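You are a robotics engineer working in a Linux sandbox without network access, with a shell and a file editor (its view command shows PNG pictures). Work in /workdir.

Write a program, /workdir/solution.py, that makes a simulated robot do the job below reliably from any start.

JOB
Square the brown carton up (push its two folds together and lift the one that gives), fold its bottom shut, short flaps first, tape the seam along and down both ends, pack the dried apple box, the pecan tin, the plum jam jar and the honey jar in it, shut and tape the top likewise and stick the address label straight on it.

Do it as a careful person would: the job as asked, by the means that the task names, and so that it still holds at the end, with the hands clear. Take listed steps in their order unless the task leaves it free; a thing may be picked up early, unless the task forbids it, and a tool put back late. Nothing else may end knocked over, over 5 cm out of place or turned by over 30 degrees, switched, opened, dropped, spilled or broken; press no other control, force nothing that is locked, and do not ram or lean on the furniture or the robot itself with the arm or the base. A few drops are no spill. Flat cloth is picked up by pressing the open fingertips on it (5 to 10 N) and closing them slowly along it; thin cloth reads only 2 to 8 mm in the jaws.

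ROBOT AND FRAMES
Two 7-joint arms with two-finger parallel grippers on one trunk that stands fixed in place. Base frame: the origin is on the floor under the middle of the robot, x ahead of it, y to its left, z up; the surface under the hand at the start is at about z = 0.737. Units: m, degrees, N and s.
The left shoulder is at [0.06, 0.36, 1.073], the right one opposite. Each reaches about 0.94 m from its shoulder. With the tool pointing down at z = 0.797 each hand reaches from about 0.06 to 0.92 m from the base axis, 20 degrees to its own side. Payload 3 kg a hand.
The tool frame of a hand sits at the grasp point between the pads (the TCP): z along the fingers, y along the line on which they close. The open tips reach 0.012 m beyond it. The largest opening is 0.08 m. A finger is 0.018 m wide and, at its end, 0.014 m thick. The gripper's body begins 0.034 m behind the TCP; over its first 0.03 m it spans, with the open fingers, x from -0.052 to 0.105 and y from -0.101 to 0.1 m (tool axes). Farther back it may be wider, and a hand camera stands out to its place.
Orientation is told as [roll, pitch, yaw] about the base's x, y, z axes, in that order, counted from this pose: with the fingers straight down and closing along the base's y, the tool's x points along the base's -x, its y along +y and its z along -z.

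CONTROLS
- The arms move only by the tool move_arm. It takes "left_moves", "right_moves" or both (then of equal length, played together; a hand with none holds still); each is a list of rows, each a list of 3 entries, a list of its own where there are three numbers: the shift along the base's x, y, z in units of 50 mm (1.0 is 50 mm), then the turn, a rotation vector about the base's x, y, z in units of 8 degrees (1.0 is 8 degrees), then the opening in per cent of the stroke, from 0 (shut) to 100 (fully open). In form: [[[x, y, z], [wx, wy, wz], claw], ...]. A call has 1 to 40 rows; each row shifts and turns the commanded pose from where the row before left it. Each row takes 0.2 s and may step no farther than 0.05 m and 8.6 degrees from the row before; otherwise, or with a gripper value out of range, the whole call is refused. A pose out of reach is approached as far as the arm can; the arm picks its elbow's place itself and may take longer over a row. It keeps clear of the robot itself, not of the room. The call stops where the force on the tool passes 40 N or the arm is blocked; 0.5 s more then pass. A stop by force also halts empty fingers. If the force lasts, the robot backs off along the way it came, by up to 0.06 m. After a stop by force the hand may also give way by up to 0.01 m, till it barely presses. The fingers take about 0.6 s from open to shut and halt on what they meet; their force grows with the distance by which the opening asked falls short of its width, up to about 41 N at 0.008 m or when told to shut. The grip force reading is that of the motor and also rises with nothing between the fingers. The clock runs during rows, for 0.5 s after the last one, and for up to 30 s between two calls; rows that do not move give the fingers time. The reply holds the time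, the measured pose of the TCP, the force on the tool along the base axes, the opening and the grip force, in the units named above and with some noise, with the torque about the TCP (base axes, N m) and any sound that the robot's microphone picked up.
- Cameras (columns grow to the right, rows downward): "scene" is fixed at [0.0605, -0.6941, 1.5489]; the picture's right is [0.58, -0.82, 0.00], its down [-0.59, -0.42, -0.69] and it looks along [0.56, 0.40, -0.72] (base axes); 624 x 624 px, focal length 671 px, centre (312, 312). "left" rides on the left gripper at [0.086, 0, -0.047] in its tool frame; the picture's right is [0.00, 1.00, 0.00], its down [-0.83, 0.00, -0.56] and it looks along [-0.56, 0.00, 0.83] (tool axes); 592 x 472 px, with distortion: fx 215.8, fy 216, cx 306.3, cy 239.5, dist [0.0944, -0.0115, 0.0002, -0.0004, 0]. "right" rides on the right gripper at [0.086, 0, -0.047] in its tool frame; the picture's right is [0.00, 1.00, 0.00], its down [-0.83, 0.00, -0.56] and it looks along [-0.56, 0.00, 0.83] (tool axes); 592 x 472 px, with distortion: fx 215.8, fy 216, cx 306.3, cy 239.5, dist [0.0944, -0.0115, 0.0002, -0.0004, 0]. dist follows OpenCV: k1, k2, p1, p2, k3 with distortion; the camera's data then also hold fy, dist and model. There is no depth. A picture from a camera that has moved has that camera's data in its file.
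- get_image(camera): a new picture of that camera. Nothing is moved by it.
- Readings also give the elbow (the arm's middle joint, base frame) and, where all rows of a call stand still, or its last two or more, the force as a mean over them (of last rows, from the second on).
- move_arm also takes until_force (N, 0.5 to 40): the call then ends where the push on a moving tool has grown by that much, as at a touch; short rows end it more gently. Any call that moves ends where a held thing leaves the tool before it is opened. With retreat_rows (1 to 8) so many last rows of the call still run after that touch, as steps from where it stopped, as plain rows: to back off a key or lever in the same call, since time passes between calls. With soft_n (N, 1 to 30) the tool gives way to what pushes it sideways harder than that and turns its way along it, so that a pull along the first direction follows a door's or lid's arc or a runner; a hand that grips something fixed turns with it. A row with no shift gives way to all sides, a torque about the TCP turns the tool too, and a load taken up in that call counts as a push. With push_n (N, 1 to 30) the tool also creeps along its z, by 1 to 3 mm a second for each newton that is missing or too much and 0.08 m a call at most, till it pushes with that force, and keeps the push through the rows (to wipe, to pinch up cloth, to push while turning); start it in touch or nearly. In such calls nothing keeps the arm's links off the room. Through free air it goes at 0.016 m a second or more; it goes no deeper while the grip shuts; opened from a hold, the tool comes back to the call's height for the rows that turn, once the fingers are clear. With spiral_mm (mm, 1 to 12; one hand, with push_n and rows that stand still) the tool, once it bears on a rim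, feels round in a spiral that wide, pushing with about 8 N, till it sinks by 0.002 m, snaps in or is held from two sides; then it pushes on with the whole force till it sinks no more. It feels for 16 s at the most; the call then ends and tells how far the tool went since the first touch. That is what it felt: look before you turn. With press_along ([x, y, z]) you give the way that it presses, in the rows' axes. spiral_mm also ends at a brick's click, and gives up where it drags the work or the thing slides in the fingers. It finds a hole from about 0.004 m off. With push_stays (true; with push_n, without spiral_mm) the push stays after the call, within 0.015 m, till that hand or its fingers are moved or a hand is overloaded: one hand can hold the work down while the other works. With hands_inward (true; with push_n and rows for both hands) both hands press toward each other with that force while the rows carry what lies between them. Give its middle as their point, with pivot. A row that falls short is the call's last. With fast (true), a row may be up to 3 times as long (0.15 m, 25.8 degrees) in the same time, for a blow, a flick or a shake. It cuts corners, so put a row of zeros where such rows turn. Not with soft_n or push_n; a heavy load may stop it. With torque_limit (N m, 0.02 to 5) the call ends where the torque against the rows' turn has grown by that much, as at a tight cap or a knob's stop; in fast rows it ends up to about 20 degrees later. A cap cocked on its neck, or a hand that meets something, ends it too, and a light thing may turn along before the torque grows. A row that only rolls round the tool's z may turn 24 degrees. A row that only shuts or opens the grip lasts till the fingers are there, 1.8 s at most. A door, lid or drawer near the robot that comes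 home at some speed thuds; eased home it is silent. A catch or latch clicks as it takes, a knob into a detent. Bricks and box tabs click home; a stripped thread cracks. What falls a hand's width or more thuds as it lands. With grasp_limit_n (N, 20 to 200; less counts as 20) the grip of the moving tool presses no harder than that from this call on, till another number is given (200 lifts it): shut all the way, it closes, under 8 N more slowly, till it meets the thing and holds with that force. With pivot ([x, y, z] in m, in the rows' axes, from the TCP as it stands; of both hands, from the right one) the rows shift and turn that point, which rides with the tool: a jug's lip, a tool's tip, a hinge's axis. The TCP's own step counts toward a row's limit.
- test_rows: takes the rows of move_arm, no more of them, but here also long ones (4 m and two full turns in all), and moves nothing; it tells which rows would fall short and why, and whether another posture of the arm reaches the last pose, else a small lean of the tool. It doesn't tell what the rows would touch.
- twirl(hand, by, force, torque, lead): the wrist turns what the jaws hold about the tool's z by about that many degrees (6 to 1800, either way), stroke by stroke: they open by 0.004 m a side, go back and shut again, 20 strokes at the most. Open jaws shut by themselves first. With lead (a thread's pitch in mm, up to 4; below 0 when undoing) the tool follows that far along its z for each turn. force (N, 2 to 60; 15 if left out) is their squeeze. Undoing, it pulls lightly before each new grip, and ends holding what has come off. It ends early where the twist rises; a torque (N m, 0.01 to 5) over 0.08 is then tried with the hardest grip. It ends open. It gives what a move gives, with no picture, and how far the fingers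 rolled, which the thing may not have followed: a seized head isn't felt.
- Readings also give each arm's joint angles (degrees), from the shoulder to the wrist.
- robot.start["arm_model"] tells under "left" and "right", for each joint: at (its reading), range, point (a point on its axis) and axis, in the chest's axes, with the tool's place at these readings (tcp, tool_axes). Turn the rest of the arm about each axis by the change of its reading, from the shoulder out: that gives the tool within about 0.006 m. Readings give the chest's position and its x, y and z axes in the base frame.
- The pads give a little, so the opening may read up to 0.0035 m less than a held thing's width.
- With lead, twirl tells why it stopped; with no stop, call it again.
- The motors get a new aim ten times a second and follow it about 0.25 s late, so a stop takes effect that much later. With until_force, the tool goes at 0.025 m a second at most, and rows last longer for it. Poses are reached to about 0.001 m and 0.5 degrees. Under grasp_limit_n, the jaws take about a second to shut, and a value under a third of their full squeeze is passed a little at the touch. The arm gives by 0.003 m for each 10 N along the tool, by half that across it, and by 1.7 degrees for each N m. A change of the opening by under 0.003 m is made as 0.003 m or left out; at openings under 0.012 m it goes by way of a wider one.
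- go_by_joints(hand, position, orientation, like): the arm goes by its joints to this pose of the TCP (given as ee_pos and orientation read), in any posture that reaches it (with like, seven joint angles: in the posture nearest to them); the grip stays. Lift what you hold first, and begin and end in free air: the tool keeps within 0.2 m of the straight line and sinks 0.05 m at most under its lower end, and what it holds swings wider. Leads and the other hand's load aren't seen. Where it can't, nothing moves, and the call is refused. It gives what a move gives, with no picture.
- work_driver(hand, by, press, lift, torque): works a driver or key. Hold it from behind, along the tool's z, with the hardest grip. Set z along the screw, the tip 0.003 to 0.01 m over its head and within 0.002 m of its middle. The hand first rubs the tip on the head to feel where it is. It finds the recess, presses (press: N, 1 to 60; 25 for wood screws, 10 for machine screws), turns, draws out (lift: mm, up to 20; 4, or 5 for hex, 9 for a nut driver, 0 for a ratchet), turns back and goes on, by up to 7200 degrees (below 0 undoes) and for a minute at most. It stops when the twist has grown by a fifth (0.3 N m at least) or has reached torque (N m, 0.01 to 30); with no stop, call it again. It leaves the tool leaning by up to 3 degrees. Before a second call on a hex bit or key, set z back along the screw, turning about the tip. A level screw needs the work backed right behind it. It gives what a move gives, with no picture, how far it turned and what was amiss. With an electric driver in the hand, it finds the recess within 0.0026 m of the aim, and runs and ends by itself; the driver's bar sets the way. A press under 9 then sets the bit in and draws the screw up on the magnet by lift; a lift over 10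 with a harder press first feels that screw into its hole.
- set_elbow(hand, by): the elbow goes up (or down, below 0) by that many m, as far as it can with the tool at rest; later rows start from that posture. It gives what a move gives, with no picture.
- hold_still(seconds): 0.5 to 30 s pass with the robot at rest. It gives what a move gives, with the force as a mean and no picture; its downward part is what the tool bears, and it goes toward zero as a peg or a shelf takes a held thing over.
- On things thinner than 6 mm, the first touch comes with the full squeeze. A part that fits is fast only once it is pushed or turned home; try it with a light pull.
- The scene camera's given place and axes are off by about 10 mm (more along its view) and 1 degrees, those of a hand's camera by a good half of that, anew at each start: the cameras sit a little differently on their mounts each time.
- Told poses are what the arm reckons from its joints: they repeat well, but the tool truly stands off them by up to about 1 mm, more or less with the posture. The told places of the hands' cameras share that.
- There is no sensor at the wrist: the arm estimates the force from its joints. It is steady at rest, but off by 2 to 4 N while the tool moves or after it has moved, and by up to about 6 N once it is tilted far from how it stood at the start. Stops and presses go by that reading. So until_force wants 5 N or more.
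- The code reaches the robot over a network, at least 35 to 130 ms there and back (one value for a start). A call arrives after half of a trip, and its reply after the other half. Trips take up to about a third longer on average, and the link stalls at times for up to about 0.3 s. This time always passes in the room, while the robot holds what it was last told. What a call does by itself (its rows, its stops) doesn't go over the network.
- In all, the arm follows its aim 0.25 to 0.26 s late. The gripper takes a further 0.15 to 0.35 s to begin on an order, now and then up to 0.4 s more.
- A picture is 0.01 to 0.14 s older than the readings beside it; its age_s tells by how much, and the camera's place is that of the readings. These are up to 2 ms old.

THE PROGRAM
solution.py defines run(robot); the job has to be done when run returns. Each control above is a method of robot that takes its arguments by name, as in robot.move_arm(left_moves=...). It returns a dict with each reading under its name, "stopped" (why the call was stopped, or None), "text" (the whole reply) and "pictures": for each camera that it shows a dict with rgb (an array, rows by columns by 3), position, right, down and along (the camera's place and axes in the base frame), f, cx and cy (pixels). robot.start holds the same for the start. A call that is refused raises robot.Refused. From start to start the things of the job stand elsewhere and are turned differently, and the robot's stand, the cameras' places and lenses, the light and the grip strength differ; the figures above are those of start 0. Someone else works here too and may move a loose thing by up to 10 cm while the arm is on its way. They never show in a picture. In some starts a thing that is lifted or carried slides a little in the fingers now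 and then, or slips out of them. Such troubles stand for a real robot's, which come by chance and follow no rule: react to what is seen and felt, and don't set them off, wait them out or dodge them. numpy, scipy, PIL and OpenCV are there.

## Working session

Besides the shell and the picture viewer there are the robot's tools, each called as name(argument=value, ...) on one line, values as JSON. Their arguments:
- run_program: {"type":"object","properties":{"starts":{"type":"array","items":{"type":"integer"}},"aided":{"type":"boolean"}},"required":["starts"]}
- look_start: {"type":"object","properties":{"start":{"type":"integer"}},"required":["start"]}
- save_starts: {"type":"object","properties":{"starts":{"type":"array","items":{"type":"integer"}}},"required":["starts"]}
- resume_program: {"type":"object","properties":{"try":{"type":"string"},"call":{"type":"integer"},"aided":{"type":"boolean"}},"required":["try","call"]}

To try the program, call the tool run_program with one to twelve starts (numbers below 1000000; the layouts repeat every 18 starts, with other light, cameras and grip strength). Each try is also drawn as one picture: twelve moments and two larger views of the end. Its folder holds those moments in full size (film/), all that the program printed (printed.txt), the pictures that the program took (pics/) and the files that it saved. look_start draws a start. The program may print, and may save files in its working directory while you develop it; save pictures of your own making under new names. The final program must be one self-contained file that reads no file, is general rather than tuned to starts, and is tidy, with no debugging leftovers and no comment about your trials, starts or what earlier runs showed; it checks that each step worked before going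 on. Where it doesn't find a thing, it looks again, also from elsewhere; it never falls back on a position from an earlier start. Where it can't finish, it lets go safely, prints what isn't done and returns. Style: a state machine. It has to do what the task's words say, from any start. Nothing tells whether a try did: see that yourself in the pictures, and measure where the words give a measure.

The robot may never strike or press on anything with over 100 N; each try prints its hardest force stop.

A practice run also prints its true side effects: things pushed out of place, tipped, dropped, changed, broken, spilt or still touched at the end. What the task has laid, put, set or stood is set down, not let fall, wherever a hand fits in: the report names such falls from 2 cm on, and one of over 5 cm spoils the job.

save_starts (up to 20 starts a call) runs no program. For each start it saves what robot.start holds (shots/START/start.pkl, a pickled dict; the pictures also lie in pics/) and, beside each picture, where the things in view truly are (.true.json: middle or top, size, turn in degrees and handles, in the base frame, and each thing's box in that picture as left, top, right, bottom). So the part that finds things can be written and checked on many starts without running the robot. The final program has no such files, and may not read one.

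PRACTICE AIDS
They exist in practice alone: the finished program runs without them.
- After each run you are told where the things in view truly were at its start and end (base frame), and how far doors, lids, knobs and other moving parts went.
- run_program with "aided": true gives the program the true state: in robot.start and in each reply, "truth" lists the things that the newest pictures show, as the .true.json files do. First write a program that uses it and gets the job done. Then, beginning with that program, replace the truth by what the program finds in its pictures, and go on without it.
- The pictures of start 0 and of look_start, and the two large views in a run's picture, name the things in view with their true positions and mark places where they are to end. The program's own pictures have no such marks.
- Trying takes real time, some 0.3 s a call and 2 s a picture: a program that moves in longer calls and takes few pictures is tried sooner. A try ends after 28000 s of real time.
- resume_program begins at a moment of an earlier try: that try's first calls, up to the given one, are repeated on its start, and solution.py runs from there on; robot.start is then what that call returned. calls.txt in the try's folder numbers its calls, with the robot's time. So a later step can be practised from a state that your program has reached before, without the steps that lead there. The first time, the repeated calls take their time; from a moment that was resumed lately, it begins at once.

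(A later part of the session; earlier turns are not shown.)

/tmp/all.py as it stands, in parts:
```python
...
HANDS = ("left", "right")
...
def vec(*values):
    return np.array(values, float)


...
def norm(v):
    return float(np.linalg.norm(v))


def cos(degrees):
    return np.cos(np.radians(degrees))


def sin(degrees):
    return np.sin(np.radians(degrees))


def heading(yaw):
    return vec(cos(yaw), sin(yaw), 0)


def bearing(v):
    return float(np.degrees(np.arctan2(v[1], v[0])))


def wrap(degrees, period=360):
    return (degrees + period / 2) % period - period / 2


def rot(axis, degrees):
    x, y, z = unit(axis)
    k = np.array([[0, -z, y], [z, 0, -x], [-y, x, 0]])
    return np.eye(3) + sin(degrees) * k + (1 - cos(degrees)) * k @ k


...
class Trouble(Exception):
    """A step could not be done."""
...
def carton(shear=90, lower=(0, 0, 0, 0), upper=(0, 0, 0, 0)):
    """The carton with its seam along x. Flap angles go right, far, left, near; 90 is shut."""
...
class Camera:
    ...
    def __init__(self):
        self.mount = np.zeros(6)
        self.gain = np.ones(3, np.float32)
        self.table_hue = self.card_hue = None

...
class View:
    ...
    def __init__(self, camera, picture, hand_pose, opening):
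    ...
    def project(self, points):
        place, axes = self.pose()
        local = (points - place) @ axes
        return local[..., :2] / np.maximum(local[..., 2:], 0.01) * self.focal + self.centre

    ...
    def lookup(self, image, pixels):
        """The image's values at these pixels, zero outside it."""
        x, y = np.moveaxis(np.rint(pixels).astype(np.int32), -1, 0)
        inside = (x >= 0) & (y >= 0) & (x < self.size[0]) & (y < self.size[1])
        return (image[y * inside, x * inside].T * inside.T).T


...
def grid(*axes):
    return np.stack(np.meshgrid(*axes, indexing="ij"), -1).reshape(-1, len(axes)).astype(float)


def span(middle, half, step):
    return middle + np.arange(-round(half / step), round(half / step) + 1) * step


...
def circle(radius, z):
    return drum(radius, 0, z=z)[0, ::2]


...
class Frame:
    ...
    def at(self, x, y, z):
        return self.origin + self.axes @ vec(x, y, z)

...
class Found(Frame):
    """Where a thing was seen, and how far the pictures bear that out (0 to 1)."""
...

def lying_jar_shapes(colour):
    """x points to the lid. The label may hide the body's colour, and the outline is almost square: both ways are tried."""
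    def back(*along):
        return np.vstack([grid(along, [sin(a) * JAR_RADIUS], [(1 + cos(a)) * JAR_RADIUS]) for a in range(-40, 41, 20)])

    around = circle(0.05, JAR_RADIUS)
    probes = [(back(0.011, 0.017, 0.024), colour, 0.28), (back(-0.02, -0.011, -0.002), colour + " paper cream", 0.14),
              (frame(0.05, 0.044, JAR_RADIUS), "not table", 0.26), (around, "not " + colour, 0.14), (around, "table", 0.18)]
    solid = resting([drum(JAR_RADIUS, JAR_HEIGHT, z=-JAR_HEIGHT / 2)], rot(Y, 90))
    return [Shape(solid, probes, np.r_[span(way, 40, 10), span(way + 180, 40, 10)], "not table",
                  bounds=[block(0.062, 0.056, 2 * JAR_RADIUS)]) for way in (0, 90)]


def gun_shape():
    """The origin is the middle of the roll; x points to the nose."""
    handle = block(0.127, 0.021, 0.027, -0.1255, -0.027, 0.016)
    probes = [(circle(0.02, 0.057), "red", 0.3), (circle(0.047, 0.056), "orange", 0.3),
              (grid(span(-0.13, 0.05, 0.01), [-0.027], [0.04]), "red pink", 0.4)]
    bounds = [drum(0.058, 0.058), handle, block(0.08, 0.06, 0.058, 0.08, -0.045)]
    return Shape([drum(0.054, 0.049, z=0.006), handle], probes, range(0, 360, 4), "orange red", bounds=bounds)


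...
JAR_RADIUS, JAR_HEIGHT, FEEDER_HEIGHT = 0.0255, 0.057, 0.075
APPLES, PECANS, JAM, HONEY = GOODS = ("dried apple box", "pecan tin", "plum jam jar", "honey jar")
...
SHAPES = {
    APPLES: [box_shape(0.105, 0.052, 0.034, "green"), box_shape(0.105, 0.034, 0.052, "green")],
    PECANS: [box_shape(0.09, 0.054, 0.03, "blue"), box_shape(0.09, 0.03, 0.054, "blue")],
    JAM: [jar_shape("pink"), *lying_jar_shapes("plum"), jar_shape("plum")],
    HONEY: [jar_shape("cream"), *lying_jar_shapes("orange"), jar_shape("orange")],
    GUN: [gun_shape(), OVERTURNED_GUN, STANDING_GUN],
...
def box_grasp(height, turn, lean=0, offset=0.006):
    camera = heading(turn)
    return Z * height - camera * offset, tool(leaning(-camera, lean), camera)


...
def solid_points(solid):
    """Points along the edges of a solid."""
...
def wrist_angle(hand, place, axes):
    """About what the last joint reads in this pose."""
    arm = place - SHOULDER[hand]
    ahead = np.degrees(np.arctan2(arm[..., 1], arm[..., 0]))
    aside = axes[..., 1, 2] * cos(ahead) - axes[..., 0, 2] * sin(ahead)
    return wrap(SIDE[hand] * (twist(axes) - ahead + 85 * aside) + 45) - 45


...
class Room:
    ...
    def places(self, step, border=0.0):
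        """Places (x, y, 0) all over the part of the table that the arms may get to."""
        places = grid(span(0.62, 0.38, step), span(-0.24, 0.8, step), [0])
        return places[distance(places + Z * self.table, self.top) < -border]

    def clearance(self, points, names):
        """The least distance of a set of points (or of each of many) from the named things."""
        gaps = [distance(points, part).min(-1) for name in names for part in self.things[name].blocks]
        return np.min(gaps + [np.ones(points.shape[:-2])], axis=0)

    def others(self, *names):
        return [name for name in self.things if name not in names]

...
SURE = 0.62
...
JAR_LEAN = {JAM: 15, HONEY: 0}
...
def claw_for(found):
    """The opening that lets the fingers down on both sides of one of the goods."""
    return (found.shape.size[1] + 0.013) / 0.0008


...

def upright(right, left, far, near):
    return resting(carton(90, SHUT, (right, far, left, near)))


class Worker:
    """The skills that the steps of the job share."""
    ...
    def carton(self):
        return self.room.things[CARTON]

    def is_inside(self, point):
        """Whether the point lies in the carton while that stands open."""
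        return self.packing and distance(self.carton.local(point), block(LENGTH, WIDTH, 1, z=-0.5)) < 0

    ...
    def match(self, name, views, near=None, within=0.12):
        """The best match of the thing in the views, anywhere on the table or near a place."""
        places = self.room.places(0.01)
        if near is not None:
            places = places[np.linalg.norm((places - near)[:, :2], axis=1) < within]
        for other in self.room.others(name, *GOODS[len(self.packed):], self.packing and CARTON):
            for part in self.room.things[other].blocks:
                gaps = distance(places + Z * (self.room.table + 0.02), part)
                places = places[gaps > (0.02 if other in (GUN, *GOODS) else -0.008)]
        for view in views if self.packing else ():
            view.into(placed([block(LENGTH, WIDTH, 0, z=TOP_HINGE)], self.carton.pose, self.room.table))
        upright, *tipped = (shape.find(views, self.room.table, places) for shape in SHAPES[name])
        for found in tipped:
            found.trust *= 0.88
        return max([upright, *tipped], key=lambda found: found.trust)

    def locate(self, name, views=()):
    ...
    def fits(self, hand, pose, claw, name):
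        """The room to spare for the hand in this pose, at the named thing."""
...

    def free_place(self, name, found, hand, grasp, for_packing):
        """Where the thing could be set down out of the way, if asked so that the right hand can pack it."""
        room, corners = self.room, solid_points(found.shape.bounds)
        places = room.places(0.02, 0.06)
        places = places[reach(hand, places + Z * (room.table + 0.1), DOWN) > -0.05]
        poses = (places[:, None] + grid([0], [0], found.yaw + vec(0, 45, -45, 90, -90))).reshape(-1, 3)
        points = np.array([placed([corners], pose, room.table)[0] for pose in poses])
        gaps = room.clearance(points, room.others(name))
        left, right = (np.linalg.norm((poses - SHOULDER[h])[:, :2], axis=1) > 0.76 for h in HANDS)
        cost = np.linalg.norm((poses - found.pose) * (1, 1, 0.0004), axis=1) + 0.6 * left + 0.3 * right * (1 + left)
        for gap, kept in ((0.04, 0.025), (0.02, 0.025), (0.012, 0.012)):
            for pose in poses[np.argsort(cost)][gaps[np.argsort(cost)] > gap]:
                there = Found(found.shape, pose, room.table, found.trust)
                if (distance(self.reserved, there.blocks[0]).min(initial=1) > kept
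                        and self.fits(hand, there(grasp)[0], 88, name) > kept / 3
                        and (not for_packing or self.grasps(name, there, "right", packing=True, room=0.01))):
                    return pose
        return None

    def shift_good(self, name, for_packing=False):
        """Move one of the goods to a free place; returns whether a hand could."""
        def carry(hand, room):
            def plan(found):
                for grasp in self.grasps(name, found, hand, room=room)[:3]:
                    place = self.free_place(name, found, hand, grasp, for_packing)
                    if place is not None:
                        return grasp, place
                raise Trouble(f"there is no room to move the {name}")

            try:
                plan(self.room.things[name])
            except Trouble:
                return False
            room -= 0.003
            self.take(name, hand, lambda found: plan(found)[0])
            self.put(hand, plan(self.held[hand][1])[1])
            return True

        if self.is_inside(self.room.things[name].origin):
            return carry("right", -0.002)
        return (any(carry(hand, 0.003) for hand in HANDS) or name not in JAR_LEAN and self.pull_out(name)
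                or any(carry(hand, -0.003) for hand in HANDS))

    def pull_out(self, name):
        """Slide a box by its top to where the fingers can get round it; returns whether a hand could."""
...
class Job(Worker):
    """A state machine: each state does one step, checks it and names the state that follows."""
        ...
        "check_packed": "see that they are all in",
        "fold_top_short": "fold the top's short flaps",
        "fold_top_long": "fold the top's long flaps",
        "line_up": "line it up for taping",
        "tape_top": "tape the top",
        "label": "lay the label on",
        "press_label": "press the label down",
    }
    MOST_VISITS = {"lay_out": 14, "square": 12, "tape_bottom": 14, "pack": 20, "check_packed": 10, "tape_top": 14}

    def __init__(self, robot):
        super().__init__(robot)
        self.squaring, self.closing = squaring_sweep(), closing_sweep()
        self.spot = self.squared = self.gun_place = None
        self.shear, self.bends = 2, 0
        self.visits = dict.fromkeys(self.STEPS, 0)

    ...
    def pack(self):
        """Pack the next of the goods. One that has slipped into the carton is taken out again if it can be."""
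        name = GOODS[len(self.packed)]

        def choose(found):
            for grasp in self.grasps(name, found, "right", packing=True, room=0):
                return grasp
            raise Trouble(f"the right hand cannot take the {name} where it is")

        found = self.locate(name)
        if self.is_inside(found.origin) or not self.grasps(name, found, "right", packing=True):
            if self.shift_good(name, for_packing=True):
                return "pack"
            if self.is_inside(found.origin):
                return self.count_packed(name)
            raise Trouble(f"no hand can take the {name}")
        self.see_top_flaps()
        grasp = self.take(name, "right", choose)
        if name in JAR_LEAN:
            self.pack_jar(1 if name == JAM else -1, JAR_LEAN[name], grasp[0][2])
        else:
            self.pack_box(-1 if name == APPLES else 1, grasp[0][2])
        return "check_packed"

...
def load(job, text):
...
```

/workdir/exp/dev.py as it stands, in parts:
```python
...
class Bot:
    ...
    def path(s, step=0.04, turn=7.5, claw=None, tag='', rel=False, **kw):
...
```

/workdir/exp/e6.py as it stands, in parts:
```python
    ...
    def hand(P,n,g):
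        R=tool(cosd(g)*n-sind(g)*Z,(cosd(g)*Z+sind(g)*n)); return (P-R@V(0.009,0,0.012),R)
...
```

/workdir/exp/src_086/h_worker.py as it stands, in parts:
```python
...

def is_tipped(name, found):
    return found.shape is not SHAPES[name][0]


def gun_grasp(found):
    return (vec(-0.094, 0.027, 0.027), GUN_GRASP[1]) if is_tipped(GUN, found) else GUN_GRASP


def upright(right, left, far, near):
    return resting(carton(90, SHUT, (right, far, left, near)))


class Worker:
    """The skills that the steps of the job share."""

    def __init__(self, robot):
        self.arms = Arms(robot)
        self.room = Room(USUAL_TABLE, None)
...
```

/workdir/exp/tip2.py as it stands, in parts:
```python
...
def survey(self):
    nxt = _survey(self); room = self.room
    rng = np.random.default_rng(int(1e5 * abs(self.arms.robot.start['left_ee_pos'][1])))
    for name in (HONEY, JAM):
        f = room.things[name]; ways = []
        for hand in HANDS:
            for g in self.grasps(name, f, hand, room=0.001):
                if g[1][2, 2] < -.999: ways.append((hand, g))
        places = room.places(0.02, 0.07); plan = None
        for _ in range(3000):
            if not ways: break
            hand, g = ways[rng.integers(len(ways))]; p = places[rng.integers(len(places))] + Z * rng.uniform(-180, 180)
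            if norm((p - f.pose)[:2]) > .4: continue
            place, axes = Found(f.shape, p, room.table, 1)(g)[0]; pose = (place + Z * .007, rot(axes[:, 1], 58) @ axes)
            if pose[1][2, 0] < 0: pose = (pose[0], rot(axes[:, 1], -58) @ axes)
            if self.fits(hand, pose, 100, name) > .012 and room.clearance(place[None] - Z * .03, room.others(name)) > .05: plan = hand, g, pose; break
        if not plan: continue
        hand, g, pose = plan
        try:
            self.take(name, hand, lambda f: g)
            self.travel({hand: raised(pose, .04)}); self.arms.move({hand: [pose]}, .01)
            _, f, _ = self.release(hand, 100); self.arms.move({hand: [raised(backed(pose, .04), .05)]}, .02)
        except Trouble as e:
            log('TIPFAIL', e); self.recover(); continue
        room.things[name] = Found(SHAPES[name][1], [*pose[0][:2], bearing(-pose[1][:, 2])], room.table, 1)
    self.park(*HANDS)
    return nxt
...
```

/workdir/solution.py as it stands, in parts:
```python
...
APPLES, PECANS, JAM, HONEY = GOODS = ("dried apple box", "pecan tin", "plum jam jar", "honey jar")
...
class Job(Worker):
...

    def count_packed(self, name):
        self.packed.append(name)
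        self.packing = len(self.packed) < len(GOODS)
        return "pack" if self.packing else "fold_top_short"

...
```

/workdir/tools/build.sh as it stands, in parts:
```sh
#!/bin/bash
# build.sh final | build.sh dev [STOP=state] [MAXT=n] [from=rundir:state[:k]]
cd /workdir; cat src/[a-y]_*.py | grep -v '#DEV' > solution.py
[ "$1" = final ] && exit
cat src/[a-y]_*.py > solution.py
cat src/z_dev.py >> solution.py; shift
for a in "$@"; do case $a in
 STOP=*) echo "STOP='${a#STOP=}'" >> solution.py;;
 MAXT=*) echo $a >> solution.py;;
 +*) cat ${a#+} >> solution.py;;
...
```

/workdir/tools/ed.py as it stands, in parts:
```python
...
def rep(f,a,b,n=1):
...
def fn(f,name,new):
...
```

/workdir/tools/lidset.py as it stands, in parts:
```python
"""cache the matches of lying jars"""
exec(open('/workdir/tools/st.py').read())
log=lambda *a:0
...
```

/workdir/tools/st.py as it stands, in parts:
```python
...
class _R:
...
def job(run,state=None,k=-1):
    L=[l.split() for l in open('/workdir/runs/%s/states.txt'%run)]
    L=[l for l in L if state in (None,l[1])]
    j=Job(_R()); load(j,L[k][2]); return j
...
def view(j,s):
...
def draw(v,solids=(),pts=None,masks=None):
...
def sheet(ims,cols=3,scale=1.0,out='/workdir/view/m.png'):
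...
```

```bash
cd /workdir && cat > /tmp/e.py <<'E'
import sys; sys.path.insert(0,'/workdir/tools')
from ed import *
rep('d','''def lying_jar_shapes(colour):
    """x points to the lid. The label may hide the body's colour, and the outline is almost square: both ways are tried."""
    def back(*along):
        return np.vstack([grid(along, [sin(a) * JAR_RADIUS], [(1 + cos(a)) * JAR_RADIUS]) for a in range(-40, 41, 20)])

    around = circle(0.05, JAR_RADIUS)
    probes = [(back(0.011, 0.017, 0.024), colour, 0.28), (back(-0.02, -0.011, -0.002), colour + " paper cream", 0.14),
''','''def jar_back(*along):
    return np.vstack([grid(along, [sin(a) * JAR_RADIUS], [(1 + cos(a)) * JAR_RADIUS]) for a in range(-40, 41, 20)])


def lying_jar_shapes(colour):
    """x points to the lid. The label may hide the body's colour, and the outline is almost square: both ways are tried."""
    around = circle(0.05, JAR_RADIUS)
    probes = [(jar_back(0.011, 0.017, 0.024), colour, 0.28), (jar_back(-0.02, -0.011, -0.002), colour + " paper cream", 0.14),
''')
rep('d','''def gun_shape():
''','''def toward_lid(name, jar, views):
    """The lying jar, the right way round: the jam's lid is redder than its body and the honey's is yellower."""
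    def like_lid(way):
        band = way.origin + jar_back(0.018, 0.021, 0.024) @ way.axes.T
        red, green, blue = sum(view.lookup(view.rgb * view.valid[..., None], view.project(band)).sum(0) for view in views)
        return red - blue if name == JAM else bearing((red - blue, green - blue))

    return max((Found(jar.shape, jar.pose + Z * turn, jar.origin[2], jar.trust) for turn in (0, 180)), key=like_lid)


def gun_shape():
''')
E
python3 /tmp/e.py; cat > tools/lid.py <<'E'
exec(open('/workdir/tools/st.py').read())
log=lambda *a:0
D=pickle.load(open('/workdir/data/lying.pkl','rb')); ims=[]
G={}
for i,pose,k,trust in pickle.load(open('/workdir/data/lid.pkl','rb')):
    run,n,name,st,s=D[i]
    if trust<SURE or k not in (1,2): continue
    j=Job.__new__(Job); Worker.__init__(j,_R()); load(j,st); v=view(j,s); t=s['T'][name]; c=vec(*t['centre']); px=v.project(c)
    f=toward_lid(name,Found(SHAPES[name][k],pose,j.room.table,trust),[v])
    h=int(.06*216/norm(c-v.told_place)); a=draw(v); cv2.circle(a,tuple(map(int,v.project(f.at(.042,0,.03)))),max(1,h//10),(0,255,0),-1)
    im=cv2.resize(cv2.getRectSubPix(a,(2*h,2*h),tuple(px)),(80,80),interpolation=cv2.INTER_CUBIC)
    G.setdefault((run[:3]+run[-5:],name[:4],*np.round(c[:2],2)),[]).append((norm(c-v.told_place),f.yaw,im))
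n=0
for k,v in G.items():
    m=bearing(sum(heading(y) for _,y,_ in v)); n+=len(v)
    bad=[(round(d,2),round(wrap(y-m))) for d,y,_ in v if abs(wrap(y-m))>40]
    if bad: print(k,len(v),bad)
    ims.append(min(v,key=lambda e:e[0])[2])
print(n,len(G)); sheet(ims,15)
E
python3 tools/lid.py
```

```text
('083t1101', 'plum', np.float64(0.65), np.float64(0.33)) 8 [(0.26, 179)]
('084t1114', 'hone', np.float64(0.79), np.float64(-0.2)) 4 [(0.53, -76)]
('085t1119', 'plum', np.float64(0.56), np.float64(0.12)) 3 [(0.35, -177)]
435 85
```

View /workdir/view/m.png

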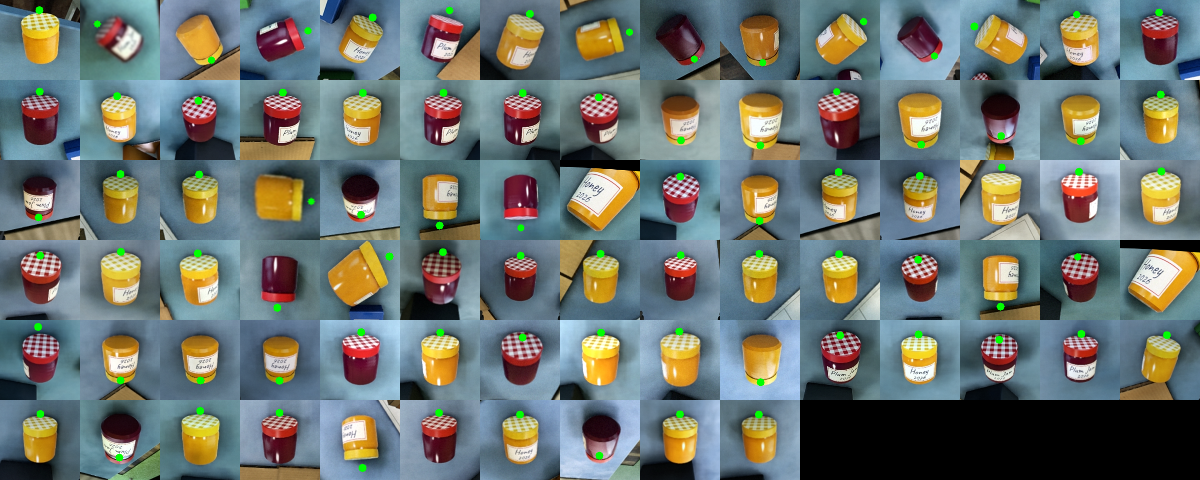

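```bash
cd /workdir && cat > /tmp/e.py <<'E'
import sys; sys.path.insert(0,'/workdir/tools')
from ed import *
rep('h','''def upright(right, left, far, near):
''','''def is_tipped(name, found):
    return name in JAR_LEAN and found.shape is not SHAPES[name][0]


def is_lying(name, found):
    return name in JAR_LEAN and len(found.shape.turns) > 1


def righted(name, jar, grasp, pose):
    """The tipped jar at pose and the grasp on it, after most of a quarter turn toward upright; it settles by the rest."""
    shape, turn = SHAPES[name][0 if is_lying(name, jar) else 1], rot(Y, -80)
    place = turn @ (grasp[0] - Z * jar.shape.size[2] / 2) + Z * (shape.size[2] / 2 + 0.004)
    return Found(shape, pose, jar.origin[2], jar.trust), (place, turn @ grasp[1])


def upright(right, left, far, near):
''')
rep('h','''        return max([upright, *tipped], key=lambda found: found.trust)
''','''        best = max([upright, *tipped], key=lambda found: found.trust)
        return toward_lid(name, best, views) if is_lying(name, best) else best
''')
fn('h','grasps','''
    def grasps(self, name, found, hand, use="moving", room=0.003):
        """The grasps for moving, packing or righting, in the thing's frame, that this hand has room for; best first."""
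        top, is_round = found.shape.size[2], len(found.shape.turns) == 1
        if name in JAR_LEAN:
            heights, for_packing = [top - (0.011 if is_round else 0.02)], (JAR_LEAN[name], 0)
            slants = itertools.product((0, 7, 15, -15, -30, -45), [0] if is_round else span(0, 0.012, 0.012))
        else:
            heights, for_packing = [top - 0.008, top - 0.004], (0, 0.006)
            slants = [*itertools.product((0, 12, -12), span(0, 0.02, 0.01)), (-28, 0.018)]
        ways = itertools.product(heights, range(0, 360, 10 if is_round else 180), [for_packing] if use == "packing" else slants)
        if use == "righting":
            height = top / 2 + 0.005
            ways = [(height, 0, (28, -0.007)), (height, 180, (-48, 0.007))] if is_tipped(name, found) else []
        rated = []
        for height, turn, (lean, offset) in ways:
            grasp = box_grasp(height, turn, lean, offset)
            pose, = found(grasp)
            spare = self.fits(hand, pose, claw_for(found), name)
            fuss = abs(lean) + 300 * (abs(offset) + height) + abs(wrist_angle(hand, *pose)) / 20
            if spare > room:
                rated.append((fuss / 5000 - min(spare, 0.015), grasp))
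        return [grasp for _, grasp in sorted(rated, key=lambda r: r[0])]
''')
rep('h','''    def free_place(self, name, found, hand, grasp, for_packing):
        """Where the thing could be set down out of the way, if asked so that the right hand can pack it."""
''','''    def free_place(self, name, hand, found, grasp, next_use, most_turn):
        """Where the thing could be set down out of the way, so that it can be taken for its next use if it has one."""
''')
rep('h','''        poses = (places[:, None] + grid([0], [0], found.yaw + vec(0, 45, -45, 90, -90))).reshape(-1, 3)
''','''        poses = (places[:, None] + grid([0], [0], span(found.yaw, most_turn, 45))).reshape(-1, 3)
''')
rep('h','''        for gap, kept in ((0.04, 0.025), (0.02, 0.025), (0.012, 0.012)):
''','''        taker = "right" if next_use == "packing" else hand
        for gap, kept in ((0.04, 0.025), (0.02, 0.025), (0.012, 0.012)):
''')
rep('h','''(not for_packing or self.grasps(name, there, "right", packing=True, room=0.01))''','''(not next_use or self.grasps(name, there, taker, next_use, room=0.01))''')
fn('h','shift_good','''
    def carry(self, name, hand, room, next_use, use="moving"):
        """Carry one of the goods to a free place, and right it on the way if asked; returns whether the hand could."""
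        def as_set_down(found, grasp, pose):
            return righted(name, found, grasp, pose) if use == "righting" else (found, grasp)

        def plan(found):
            most_turn = 180 if "righting" in (use, next_use) else 90
            for grasp in self.grasps(name, found, hand, use, room)[:3]:
                place = self.free_place(name, hand, *as_set_down(found, grasp, found.pose), next_use, most_turn)
                if place is not None:
                    return grasp, place
            raise Trouble(f"there is no room to move the {name}")

        try:
            plan(self.room.things[name])
        except Trouble:
            return False
        room -= 0.003
        self.take(name, hand, lambda found: plan(found)[0])
        _, taken, grasp = self.held[hand]
        place = plan(taken)[1]
        self.held[hand] = name, *as_set_down(taken, grasp, place)
        self.put(hand, place)
        return True

    def shift_good(self, name, next_use=None):
        """Move one of the goods to a free place; returns whether a hand could."""
        if self.is_inside(self.room.things[name].origin):
            return self.carry(name, "right", -0.002, next_use)
        return (any(self.carry(name, hand, 0.003, next_use) for hand in HANDS)
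                or name not in JAR_LEAN and self.pull_out(name)
                or any(self.carry(name, hand, -0.003, next_use) for hand in HANDS))

    def right_jar(self, name):
        """Turn a tipped jar toward upright, or else take it where there is room for that; returns whether a hand could."""
        return (any(self.carry(name, hand, 0.006, then, "righting") for then in ("packing", None) for hand in HANDS)
                or self.shift_good(name, "righting"))
''')
rep('i','''self.grasps(name, found, "right", packing=True, room=0)''','''self.grasps(name, found, "right", "packing", room=0)''')
rep('i','''        """Pack the next of the goods. One that has slipped into the carton is taken out again if it can be."""
''','''        """Pack the next of the goods. A tipped jar is stood up first, and what has slipped into the carton is taken out."""
''')
rep('i','''        if self.is_inside(found.origin) or not self.grasps(name, found, "right", packing=True):
            if self.shift_good(name, for_packing=True):
''','''        if is_tipped(name, found) and self.rightings[name] < 6:
            self.rightings[name] += 1
            if self.right_jar(name):
                return "pack"
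        if self.is_inside(found.origin) or not self.grasps(name, found, "right", "packing"):
            if self.shift_good(name, "packing"):
''')
rep('i','''        self.shear, self.bends = 2, 0
''','''        self.shear, self.bends, self.rightings = 2, 0, dict.fromkeys(JAR_LEAN, 0)
''')
rep('i','"pack": 20','"pack": 30')
E
python3 /tmp/e.py; grep -n "packing=True\|for_packing=" src/*.py tools/*.py exp/slip.py exp/tip2.py; grep -n -A3 "^def span" src/*.py
echo "upright jars seen as tipped (trust>.62):"; grep -h "see .* jar" runs/07[3-9]_*/log.txt runs/08[7-9]_*/log.txt runs/09[12]_*/log.txt 2>/dev/null | grep err | grep -v tilt | awk '{for(i=1;i<=NF;i++) if($i=="trust" && $(i+1)>0.62) print $(i+2)}' | sort | uniq -c
cat > tools/rightsim.py <<'E'
"""offline: from the states before packing a jar, lay it at random and follow the plan"""
exec(open('/workdir/tools/st.py').read())
import multiprocessing,collections
log=lambda *a:0
class Sim(Job):
    def take(self,name,hand,choose):
        f=self.room.things[name]; g=choose(f); self.held[hand]=name,self.room.things.pop(name),g; self.trace+=' '+hand[0]+'%d'%np.degrees(np.arcsin(-g[1][2,0])); return g
    def put(self,hand,pose):
        name,f,g=self.held.pop(hand); self.room.things[name]=Found(f.shape,pose,self.room.table,1); self.trace+='>s%d'%SHAPES[name].index(f.shape)
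def one(a):
    run,seed=a; rng=np.random.default_rng(seed)
    j=Sim.__new__(Sim); Worker.__init__(j,_R())
    for l in open('/workdir/runs/%s/states.txt'%run):
        l=l.split()
        if l[1]=='pack':
            load(j,l[2])
            if len(j.packed)==2: break
    else: return None
    room=j.room; P=room.places(.02,.04); j.trace=''
    while 1:
        p=P[rng.integers(len(P))]+Z*rng.uniform(-180,180); k=3 if seed%6==0 else 1
        f=Found(SHAPES[JAM][k],p*(1,1,k==1),room.table,1)
        if p[1]>j.carton.pose[1] and room.clearance(solid_points(f.blocks),room.others(JAM))>0 and any(j.grasps(JAM,f,h,room=-.003) for h in HANDS): break
    room.things[JAM]=f; t=time.time()
    for _ in range(6):
        if not is_tipped(JAM,room.things[JAM]) or not j.right_jar(JAM): break
    ok=not is_tipped(JAM,room.things[JAM]) and bool(j.grasps(JAM,room.things[JAM],'right','packing') or j.shift_good(JAM,'packing'))
    return run,seed,ok,j.trace,time.time()-t,p
runs=[d.split('/')[-1] for d in sorted(glob.glob('/workdir/runs/08[45]_*')+glob.glob('/workdir/runs/079_*'))]
with multiprocessing.Pool() as pool: R=[r for r in pool.map(one,[(r,7*i+k) for i,r in enumerate(runs) for k in range(4)]) if r]
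print(sum(r[2] for r in R),'of',len(R),'max time %.0f'%max(r[4] for r in R))
print(collections.Counter(r[3] for r in R).most_common())
for r in R:
    if not r[2]: print(r)
E
nproc; time OMP_NUM_THREADS=1 python3 tools/rightsim.py
```

```text
tools/inside.py:12:    run,n,st,s=D[i]; j=Job(_R()); load(j,st); j.packing=True; v=view(j,s); out=[]
src/c_vision.py:258:def span(middle, half, step):
src/c_vision.py-259-    return middle + np.arange(-round(half / step), round(half / step) + 1) * step
src/c_vision.py-260-
src/c_vision.py-261-
upright jars seen as tipped (trust>.62):
    926 shape0
2
92 of 92 max time 4
[(' l28>s0', 29), (' l0>s1 l28>s0', 14), (' r28>s0', 6), (' l-48>s0', 5), (' l-30>s1 l28>s0', 4), (' l28>s1 l28>s0', 4), (' l14>s1 l28>s0', 4), (' l-14>s1 l28>s0', 3), (' l7>s1 l28>s0', 3), (' l0>s3 l28>s1 l28>s0', 2), (' l0>s1 l-48>s0', 2), (' r0>s1 l28>s0', 2), (' r7>s1 l28>s0', 2), (' r-14>s3 l28>s1 l0>s1 l-48>s0', 1), (' l-45>s1 l28>s0', 1), (' l-45>s3 l28>s1 l-48>s0', 1), (' l-45>s3 l28>s1 l0>s1 l28>s0', 1), (' r7>s3 l28>s1 l0>s1 l28>s0', 1), (' l-30>s1 l-48>s0', 1), (' l7>s3 l28>s1 l28>s0', 1), (' l-14>s3 l28>s1 l28>s0', 1), (' r-45>s1 r28>s0', 1), (' l-14>s3 l-48>s1 l28>s0', 1), (' l14>s3 l28>s1 l28>s0', 1), (' l-45>s1 l-48>s0', 1)]
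real	1m8.473s
user	1m48.565s
sys	0m8.384s
```

```bash
cd /workdir && cat > /tmp/e.py <<'E'
import sys; sys.path.insert(0,'/workdir/tools')
from ed import *
fn('h','right_jar','''
    def right_jar(self, name):
        """Turn a tipped jar toward upright, or else take it where there is room for that; returns whether a hand could."""
        hands = () if self.is_inside(self.room.things[name].origin) else HANDS
        return (any(self.carry(name, hand, 0.006, then, "righting") for then in ("packing", None) for hand in hands)
                or self.shift_good(name, "righting"))
''')
rep('i','''    def count_packed(self, name):
''','''    def count_packed(self, name):
        if is_tipped(name, self.room.things[name]):
            print(f"The {name} is in the carton, but not upright.")
''')
E
python3 /tmp/e.py
cat > exp/wronglid.py <<'E'

_toward, _right, WRONG = toward_lid, Worker.right_jar, {}
def toward_lid(name, jar, views):
    f = _toward(name, jar, views)
    return Found(f.shape, f.pose + Z * 180, f.origin[2], f.trust) if WRONG.get(name) else f
def right_jar(self, name):
    r = _right(self, name); log('RIGHTED', name, r, 'shape%d' % SHAPES[name].index(self.room.things[name].shape), 'wrong' if WRONG.get(name) else '')
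    if not is_tipped(name, self.room.things[name]): WRONG[name] = False
    return r
Worker.right_jar = right_jar
_splay = Job.splay
def splay(self):
    k = int(1e4 * abs(self.arms.robot.start['left_ee_pos'][1])) % 5
    WRONG.update({JAM: k == 0, HONEY: k == 1}); return _splay(self)
Job.splay = splay
E
tools/build.sh dev STOP=fold_top_short MAXT=8 +exp/tip2.py +exp/wronglid.py
```

```text
(no output)
```

run_program(starts=[1200,1201,1202,1203,1204,1205,1206,1207,1208,1209,1210,1211], aided=true)

```text
start 1200: the program ran to its end; ended at 1035 s after 482 calls; force stops 0; side effects: none; picture: runs/094_start1200/film.png
truly, at the start (base frame, m): brown carton middle [0.66, -0.108, 0.748], turned -106.0 degrees; dried apple box middle [0.57, 0.244, 0.764], turned -69.0 degrees; brown carton inside top [0.617, -0.095, 0.835], turned -106.0 degrees; pecan tin middle [0.696, 0.29, 0.762], turned 52.0 degrees; plum jam jar middle [0.684, 0.108, 0.775], turned -157.0 degrees; honey jar middle [0.526, 0.099, 0.775], turned -76.0 degrees; address label middle [0.852, 0.122, 0.822], turned -62.0 degrees; brown carton back wall middle [0.613, -0.271, 0.758], turned to 178.0 degrees (shut 90.0, open 0.0); brown carton back top flap middle [0.703, -0.297, 0.758], turned to 0.0 degrees (shut 90.0, open 0.0); brown carton right wall middle [0.603, -0.305, 0.751], turned to 2.0 degrees (shut 90.0, open 0.0); brown carton back bottom flap middle [0.523, -0.245, 0.758], turned to 0.0 degrees (shut 90.0, open 0.0); brown carton right top flap middle [0.69, -0.329, 0.751], turned to -0.0 degrees (shut 90.0, open 0.0); brown carton right bottom flap middle [0.517, -0.28, 0.751], turned to -0.0 degrees (shut 90.0, open 0.0); brown carton front top flap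 middle [0.75, -0.133, 0.748], turned to 0.0 degrees (shut 90.0, open 0.0); brown carton left wall middle [0.669, -0.074, 0.755], turned to 2.0 degrees (shut 90.0, open 0.0); brown carton front bottom flap middle [0.569, -0.082, 0.748], turned to 0.0 degrees (shut 90.0, open 0.0)
truly, at the end (base frame, m): brown carton middle [0.612, -0.285, 0.799], turned 175.0 degrees; dried apple box middle [0.522, -0.214, 0.771], turned 86.0 degrees; brown carton inside top [0.619, -0.198, 0.754], turned 175.0 degrees; pecan tin middle [0.708, -0.227, 0.769], turned -93.0 degrees; plum jam jar middle [0.621, -0.158, 0.779], turned -108.0 degrees; honey jar middle [0.617, -0.227, 0.779], turned -27.0 degrees; address label middle [0.852, 0.122, 0.822], turned -62.0 degrees; brown carton front top flap middle [0.609, -0.317, 0.878], turned to -48.8 degrees (shut 90.0, open 0.0); brown carton back top flap middle [0.62, -0.111, 0.893], turned to -0.4 degrees (shut 90.0, open 0.0); brown carton left top flap middle [0.738, -0.208, 0.889], turned to -1.2 degrees (shut 90.0, open 0.0); brown carton right top flap middle [0.494, -0.188, 0.889], turned to -0.1 degrees (shut 90.0, open 0.0); brown carton back wall middle [0.62, -0.111, 0.799], turned to 92.2 degrees (shut 90.0, open 0.0); brown carton left wall middle [0.737, -0.208, 0.799], turned to 87.8 degrees (shut 90.0, open 0.0); brown carton right wall middle [0.494, -0.188, 0.799], turned to 87.8 degrees (shut 90.0, open 0.0); brown carton front bottom flap middle [0.616, -0.242, 0.749], turned to 90.1 degrees (shut 90.0, open 0.0); brown carton back bottom flap middle [0.616, -0.154, 0.749], turned to 90.2 degrees (shut 90.0, open 0.0)
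truly, parts that move: brown carton back wall turns from 90 (shut) to 0 (open) degrees: 178 at the start, 45 to 178 on the way, 92.2 at the end; brown carton back top flap turns from 90 (shut) to 0 (open) degrees: 0 at the start, -5.7 to 0.8 on the way, -0.4 at the end; brown carton right wall turns from 90 (shut) to 0 (open) degrees: 2 at the start, 2 to 135 on the way, 87.8 at the end; brown carton back bottom flap turns from 90 (shut) to 0 (open) degrees: 0 at the start, 0 to 90.3 on the way, 90.2 at the end; brown carton right top flap turns from 90 (shut) to 0 (open) degrees: -0 at the start, -0.1 to -0 on the way, -0.1 at the end; brown carton right bottom flap turns from 90 (shut) to 0 (open) degrees: -0 at the start, -0 to 145.4 on the way, 89.9 at the end; brown carton front top flap turns from 90 (shut) to 0 (open) degrees: 0 at the start, -85.1 to 1.7 on the way, -48.8 at the end; brown carton left wall turns from 90 (shut) to 0 (open) degrees: 2 at the start, 2 to 135 on the way, 87.8 at the end

start 1201: the program ran to its end; ended at 1211 s after 544 calls; force stops 0; side effects: none; picture: runs/094_start1201/film.png
truly, at the start (base frame, m): brown carton middle [0.572, -0.183, 0.734], turned -86.0 degrees; dried apple box middle [0.519, 0.202, 0.749], turned 134.0 degrees; brown carton inside top [0.528, -0.186, 0.821], turned -86.0 degrees; pecan tin middle [0.635, 0.152, 0.747], turned 81.0 degrees; plum jam jar middle [0.611, 0.031, 0.761], turned 94.0 degrees; honey jar middle [0.524, 0.056, 0.761], turned -103.0 degrees; address label middle [0.77, 0.13, 0.807], turned -104.0 degrees; brown carton left wall middle [0.57, -0.148, 0.741], turned to 2.0 degrees (shut 90.0, open 0.0); brown carton back wall middle [0.584, -0.352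, 0.744], turned to 178.0 degrees (shut 90.0, open 0.0); brown carton front top flap middle [0.666, -0.176, 0.734], turned to 0.0 degrees (shut 90.0, open 0.0); brown carton left top flap middle [0.66, -0.141, 0.741], turned to 0.0 degrees (shut 90.0, open 0.0); brown carton back top flap middle [0.678, -0.345, 0.744], turned to 0.0 degrees (shut 90.0, open 0.0); brown carton right wall middle [0.587, -0.387, 0.737], turned to 2.0 degrees (shut 90.0, open 0.0); brown carton front bottom flap middle [0.479, -0.189, 0.734], turned to 0.0 degrees (shut 90.0, open 0.0); brown carton left bottom flap middle [0.48, -0.154, 0.741], turned to 0.0 degrees (shut 90.0, open 0.0); brown carton right top flap middle [0.677, -0.381, 0.737], turned to -0.0 degrees (shut 90.0, open 0.0)
truly, at the end (base frame, m): brown carton middle [0.581, -0.368, 0.785], turned -179.0 degrees; dried apple box middle [0.485, -0.308, 0.757], turned -88.0 degrees; brown carton inside top [0.58, -0.282, 0.74], turned -179.0 degrees; pecan tin middle [0.671, -0.301, 0.755], turned -87.0 degrees; plum jam jar middle [0.575, -0.24, 0.764], turned 147.0 degrees; honey jar middle [0.577, -0.312, 0.764], turned -32.0 degrees; address label middle [0.77, 0.13, 0.807], turned -104.0 degrees; brown carton front top flap middle [0.582, -0.401, 0.863], turned to -49.6 degrees (shut 90.0, open 0.0); brown carton back top flap middle [0.572, -0.195, 0.879], turned to -0.4 degrees (shut 90.0, open 0.0); brown carton right top flap middle [0.454, -0.284, 0.875], turned to -0.3 degrees (shut 90.0, open 0.0); brown carton left top flap middle [0.699, -0.279, 0.875], turned to -1.2 degrees (shut 90.0, open 0.0); brown carton back wall middle [0.572, -0.195, 0.785], turned to 92.1 degrees (shut 90.0, open 0.0); brown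 carton right wall middle [0.455, -0.284, 0.785], turned to 87.9 degrees (shut 90.0, open 0.0); brown carton left wall middle [0.698, -0.279, 0.785], turned to 87.9 degrees (shut 90.0, open 0.0); brown carton front bottom flap middle [0.58, -0.325, 0.734], turned to 90.2 degrees (shut 90.0, open 0.0); brown carton back bottom flap middle [0.573, -0.238, 0.734], turned to 90.2 degrees (shut 90.0, open 0.0)
truly, parts that move: brown carton left wall turns from 90 (shut) to 0 (open) degrees: 2 at the start, 2 to 135 on the way, 87.9 at the end; brown carton back wall turns from 90 (shut) to 0 (open) degrees: 178 at the start, 45 to 178 on the way, 92.1 at the end; brown carton front top flap turns from 90 (shut) to 0 (open) degrees: 0 at the start, -86.2 to 1.9 on the way, -49.6 at the end; brown carton left top flap turns from 90 (shut) to 0 (open) degrees: 0 at the start, -1.2 to 0 on the way, -1.2 at the end; brown carton back top flap turns from 90 (shut) to 0 (open) degrees: 0 at the start, -5.4 to 1.5 on the way, -0.4 at the end; brown carton right wall turns from 90 (shut) to 0 (open) degrees: 2 at the start, 2 to 135 on the way, 87.9 at the end; brown carton front bottom flap turns from 90 (shut) to 0 (open) degrees: 0 at the start, 0 to 90.3 on the way, 90.2 at the end; brown carton left bottom flap turns from 90 (shut) to 0 (open) degrees: 0 at the start, 0 to 145.5 on the way, 89.9 at the end

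start 1202: the program ran to its end; ended at 1019 s after 466 calls; force stops 1, the hardest at 40 N; side effects: none; picture: runs/094_start1202/film.png
truly, at the start (base frame, m): brown carton middle [0.48, -0.347, 0.733], turned -83.0 degrees; dried apple box middle [0.462, 0.089, 0.748], turned -113.0 degrees; brown carton inside top [0.436, -0.353, 0.82], turned -83.0 degrees; pecan tin middle [0.577, -0.002, 0.746], turned 118.0 degrees; plum jam jar middle [0.489, -0.14, 0.76], turned -73.0 degrees; honey jar middle [0.435, -0.057, 0.76], turned -179.0 degrees; address label middle [0.701, -0.041, 0.807], turned -99.0 degrees; brown carton back bottom flap middle [0.407, -0.527, 0.743], turned to 0.0 degrees (shut 90.0, open 0.0); brown carton back wall middle [0.5, -0.516, 0.743], turned to 178.0 degrees (shut 90.0, open 0.0); brown carton right bottom flap middle [0.415, -0.562, 0.736], turned to -0.0 degrees (shut 90.0, open 0.0); brown carton front bottom flap middle [0.387, -0.358, 0.733], turned to 0.0 degrees (shut 90.0, open 0.0); brown carton left bottom flap middle [0.386, -0.323, 0.74], turned to 0.0 degrees (shut 90.0, open 0.0); brown carton right wall middle [0.505, -0.551, 0.736], turned to 2.0 degrees (shut 90.0, open 0.0); brown carton left wall middle [0.476, -0.312, 0.74], turned to 2.0 degrees (shut 90.0, open 0.0); label feeder middle [0.727, -0.045, 0.769], turned -99.0 degrees; brown carton back top flap middle [0.594, -0.504, 0.743], turned to 0.0 degrees (shut 90.0, open 0.0)
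truly, at the end (base frame, m): brown carton middle [0.508, -0.461, 0.784], turned -178.0 degrees; dried apple box middle [0.411, -0.406, 0.756], turned 94.0 degrees; brown carton inside top [0.506, -0.375, 0.739], turned -178.0 degrees; pecan tin middle [0.597, -0.397, 0.754], turned -87.0 degrees; plum jam jar middle [0.5, -0.336, 0.764], turned -20.0 degrees; honey jar middle [0.503, -0.404, 0.764], turned 58.0 degrees; address label middle [0.701, -0.041, 0.807], turned -99.0 degrees; brown carton front top flap middle [0.509, -0.494, 0.863], turned to -49.3 degrees (shut 90.0, open 0.0); brown carton back top flap middle [0.497, -0.288, 0.878], turned to -0.2 degrees (shut 90.0, open 0.0); brown carton right top flap middle [0.381, -0.378, 0.874], turned to -0.1 degrees (shut 90.0, open 0.0); brown carton left top flap middle [0.625, -0.371, 0.874], turned to -0.7 degrees (shut 90.0, open 0.0); brown carton back wall middle [0.497, -0.288, 0.784], turned to 92.2 degrees (shut 90.0, open 0.0); brown carton right wall middle [0.381, -0.378, 0.784], turned to 87.8 degrees (shut 90.0, open 0.0); brown carton left wall middle [0.625, -0.371, 0.784], turned to 87.8 degrees (shut 90.0, open 0.0); brown carton front bottom flap middle [0.507, -0.418, 0.733], turned to 90.2 degrees (shut 90.0, open 0.0); brown carton back bottom flap middle [0.498, -0.331, 0.733], turned to 90.2 degrees (shut 90.0, open 0.0)
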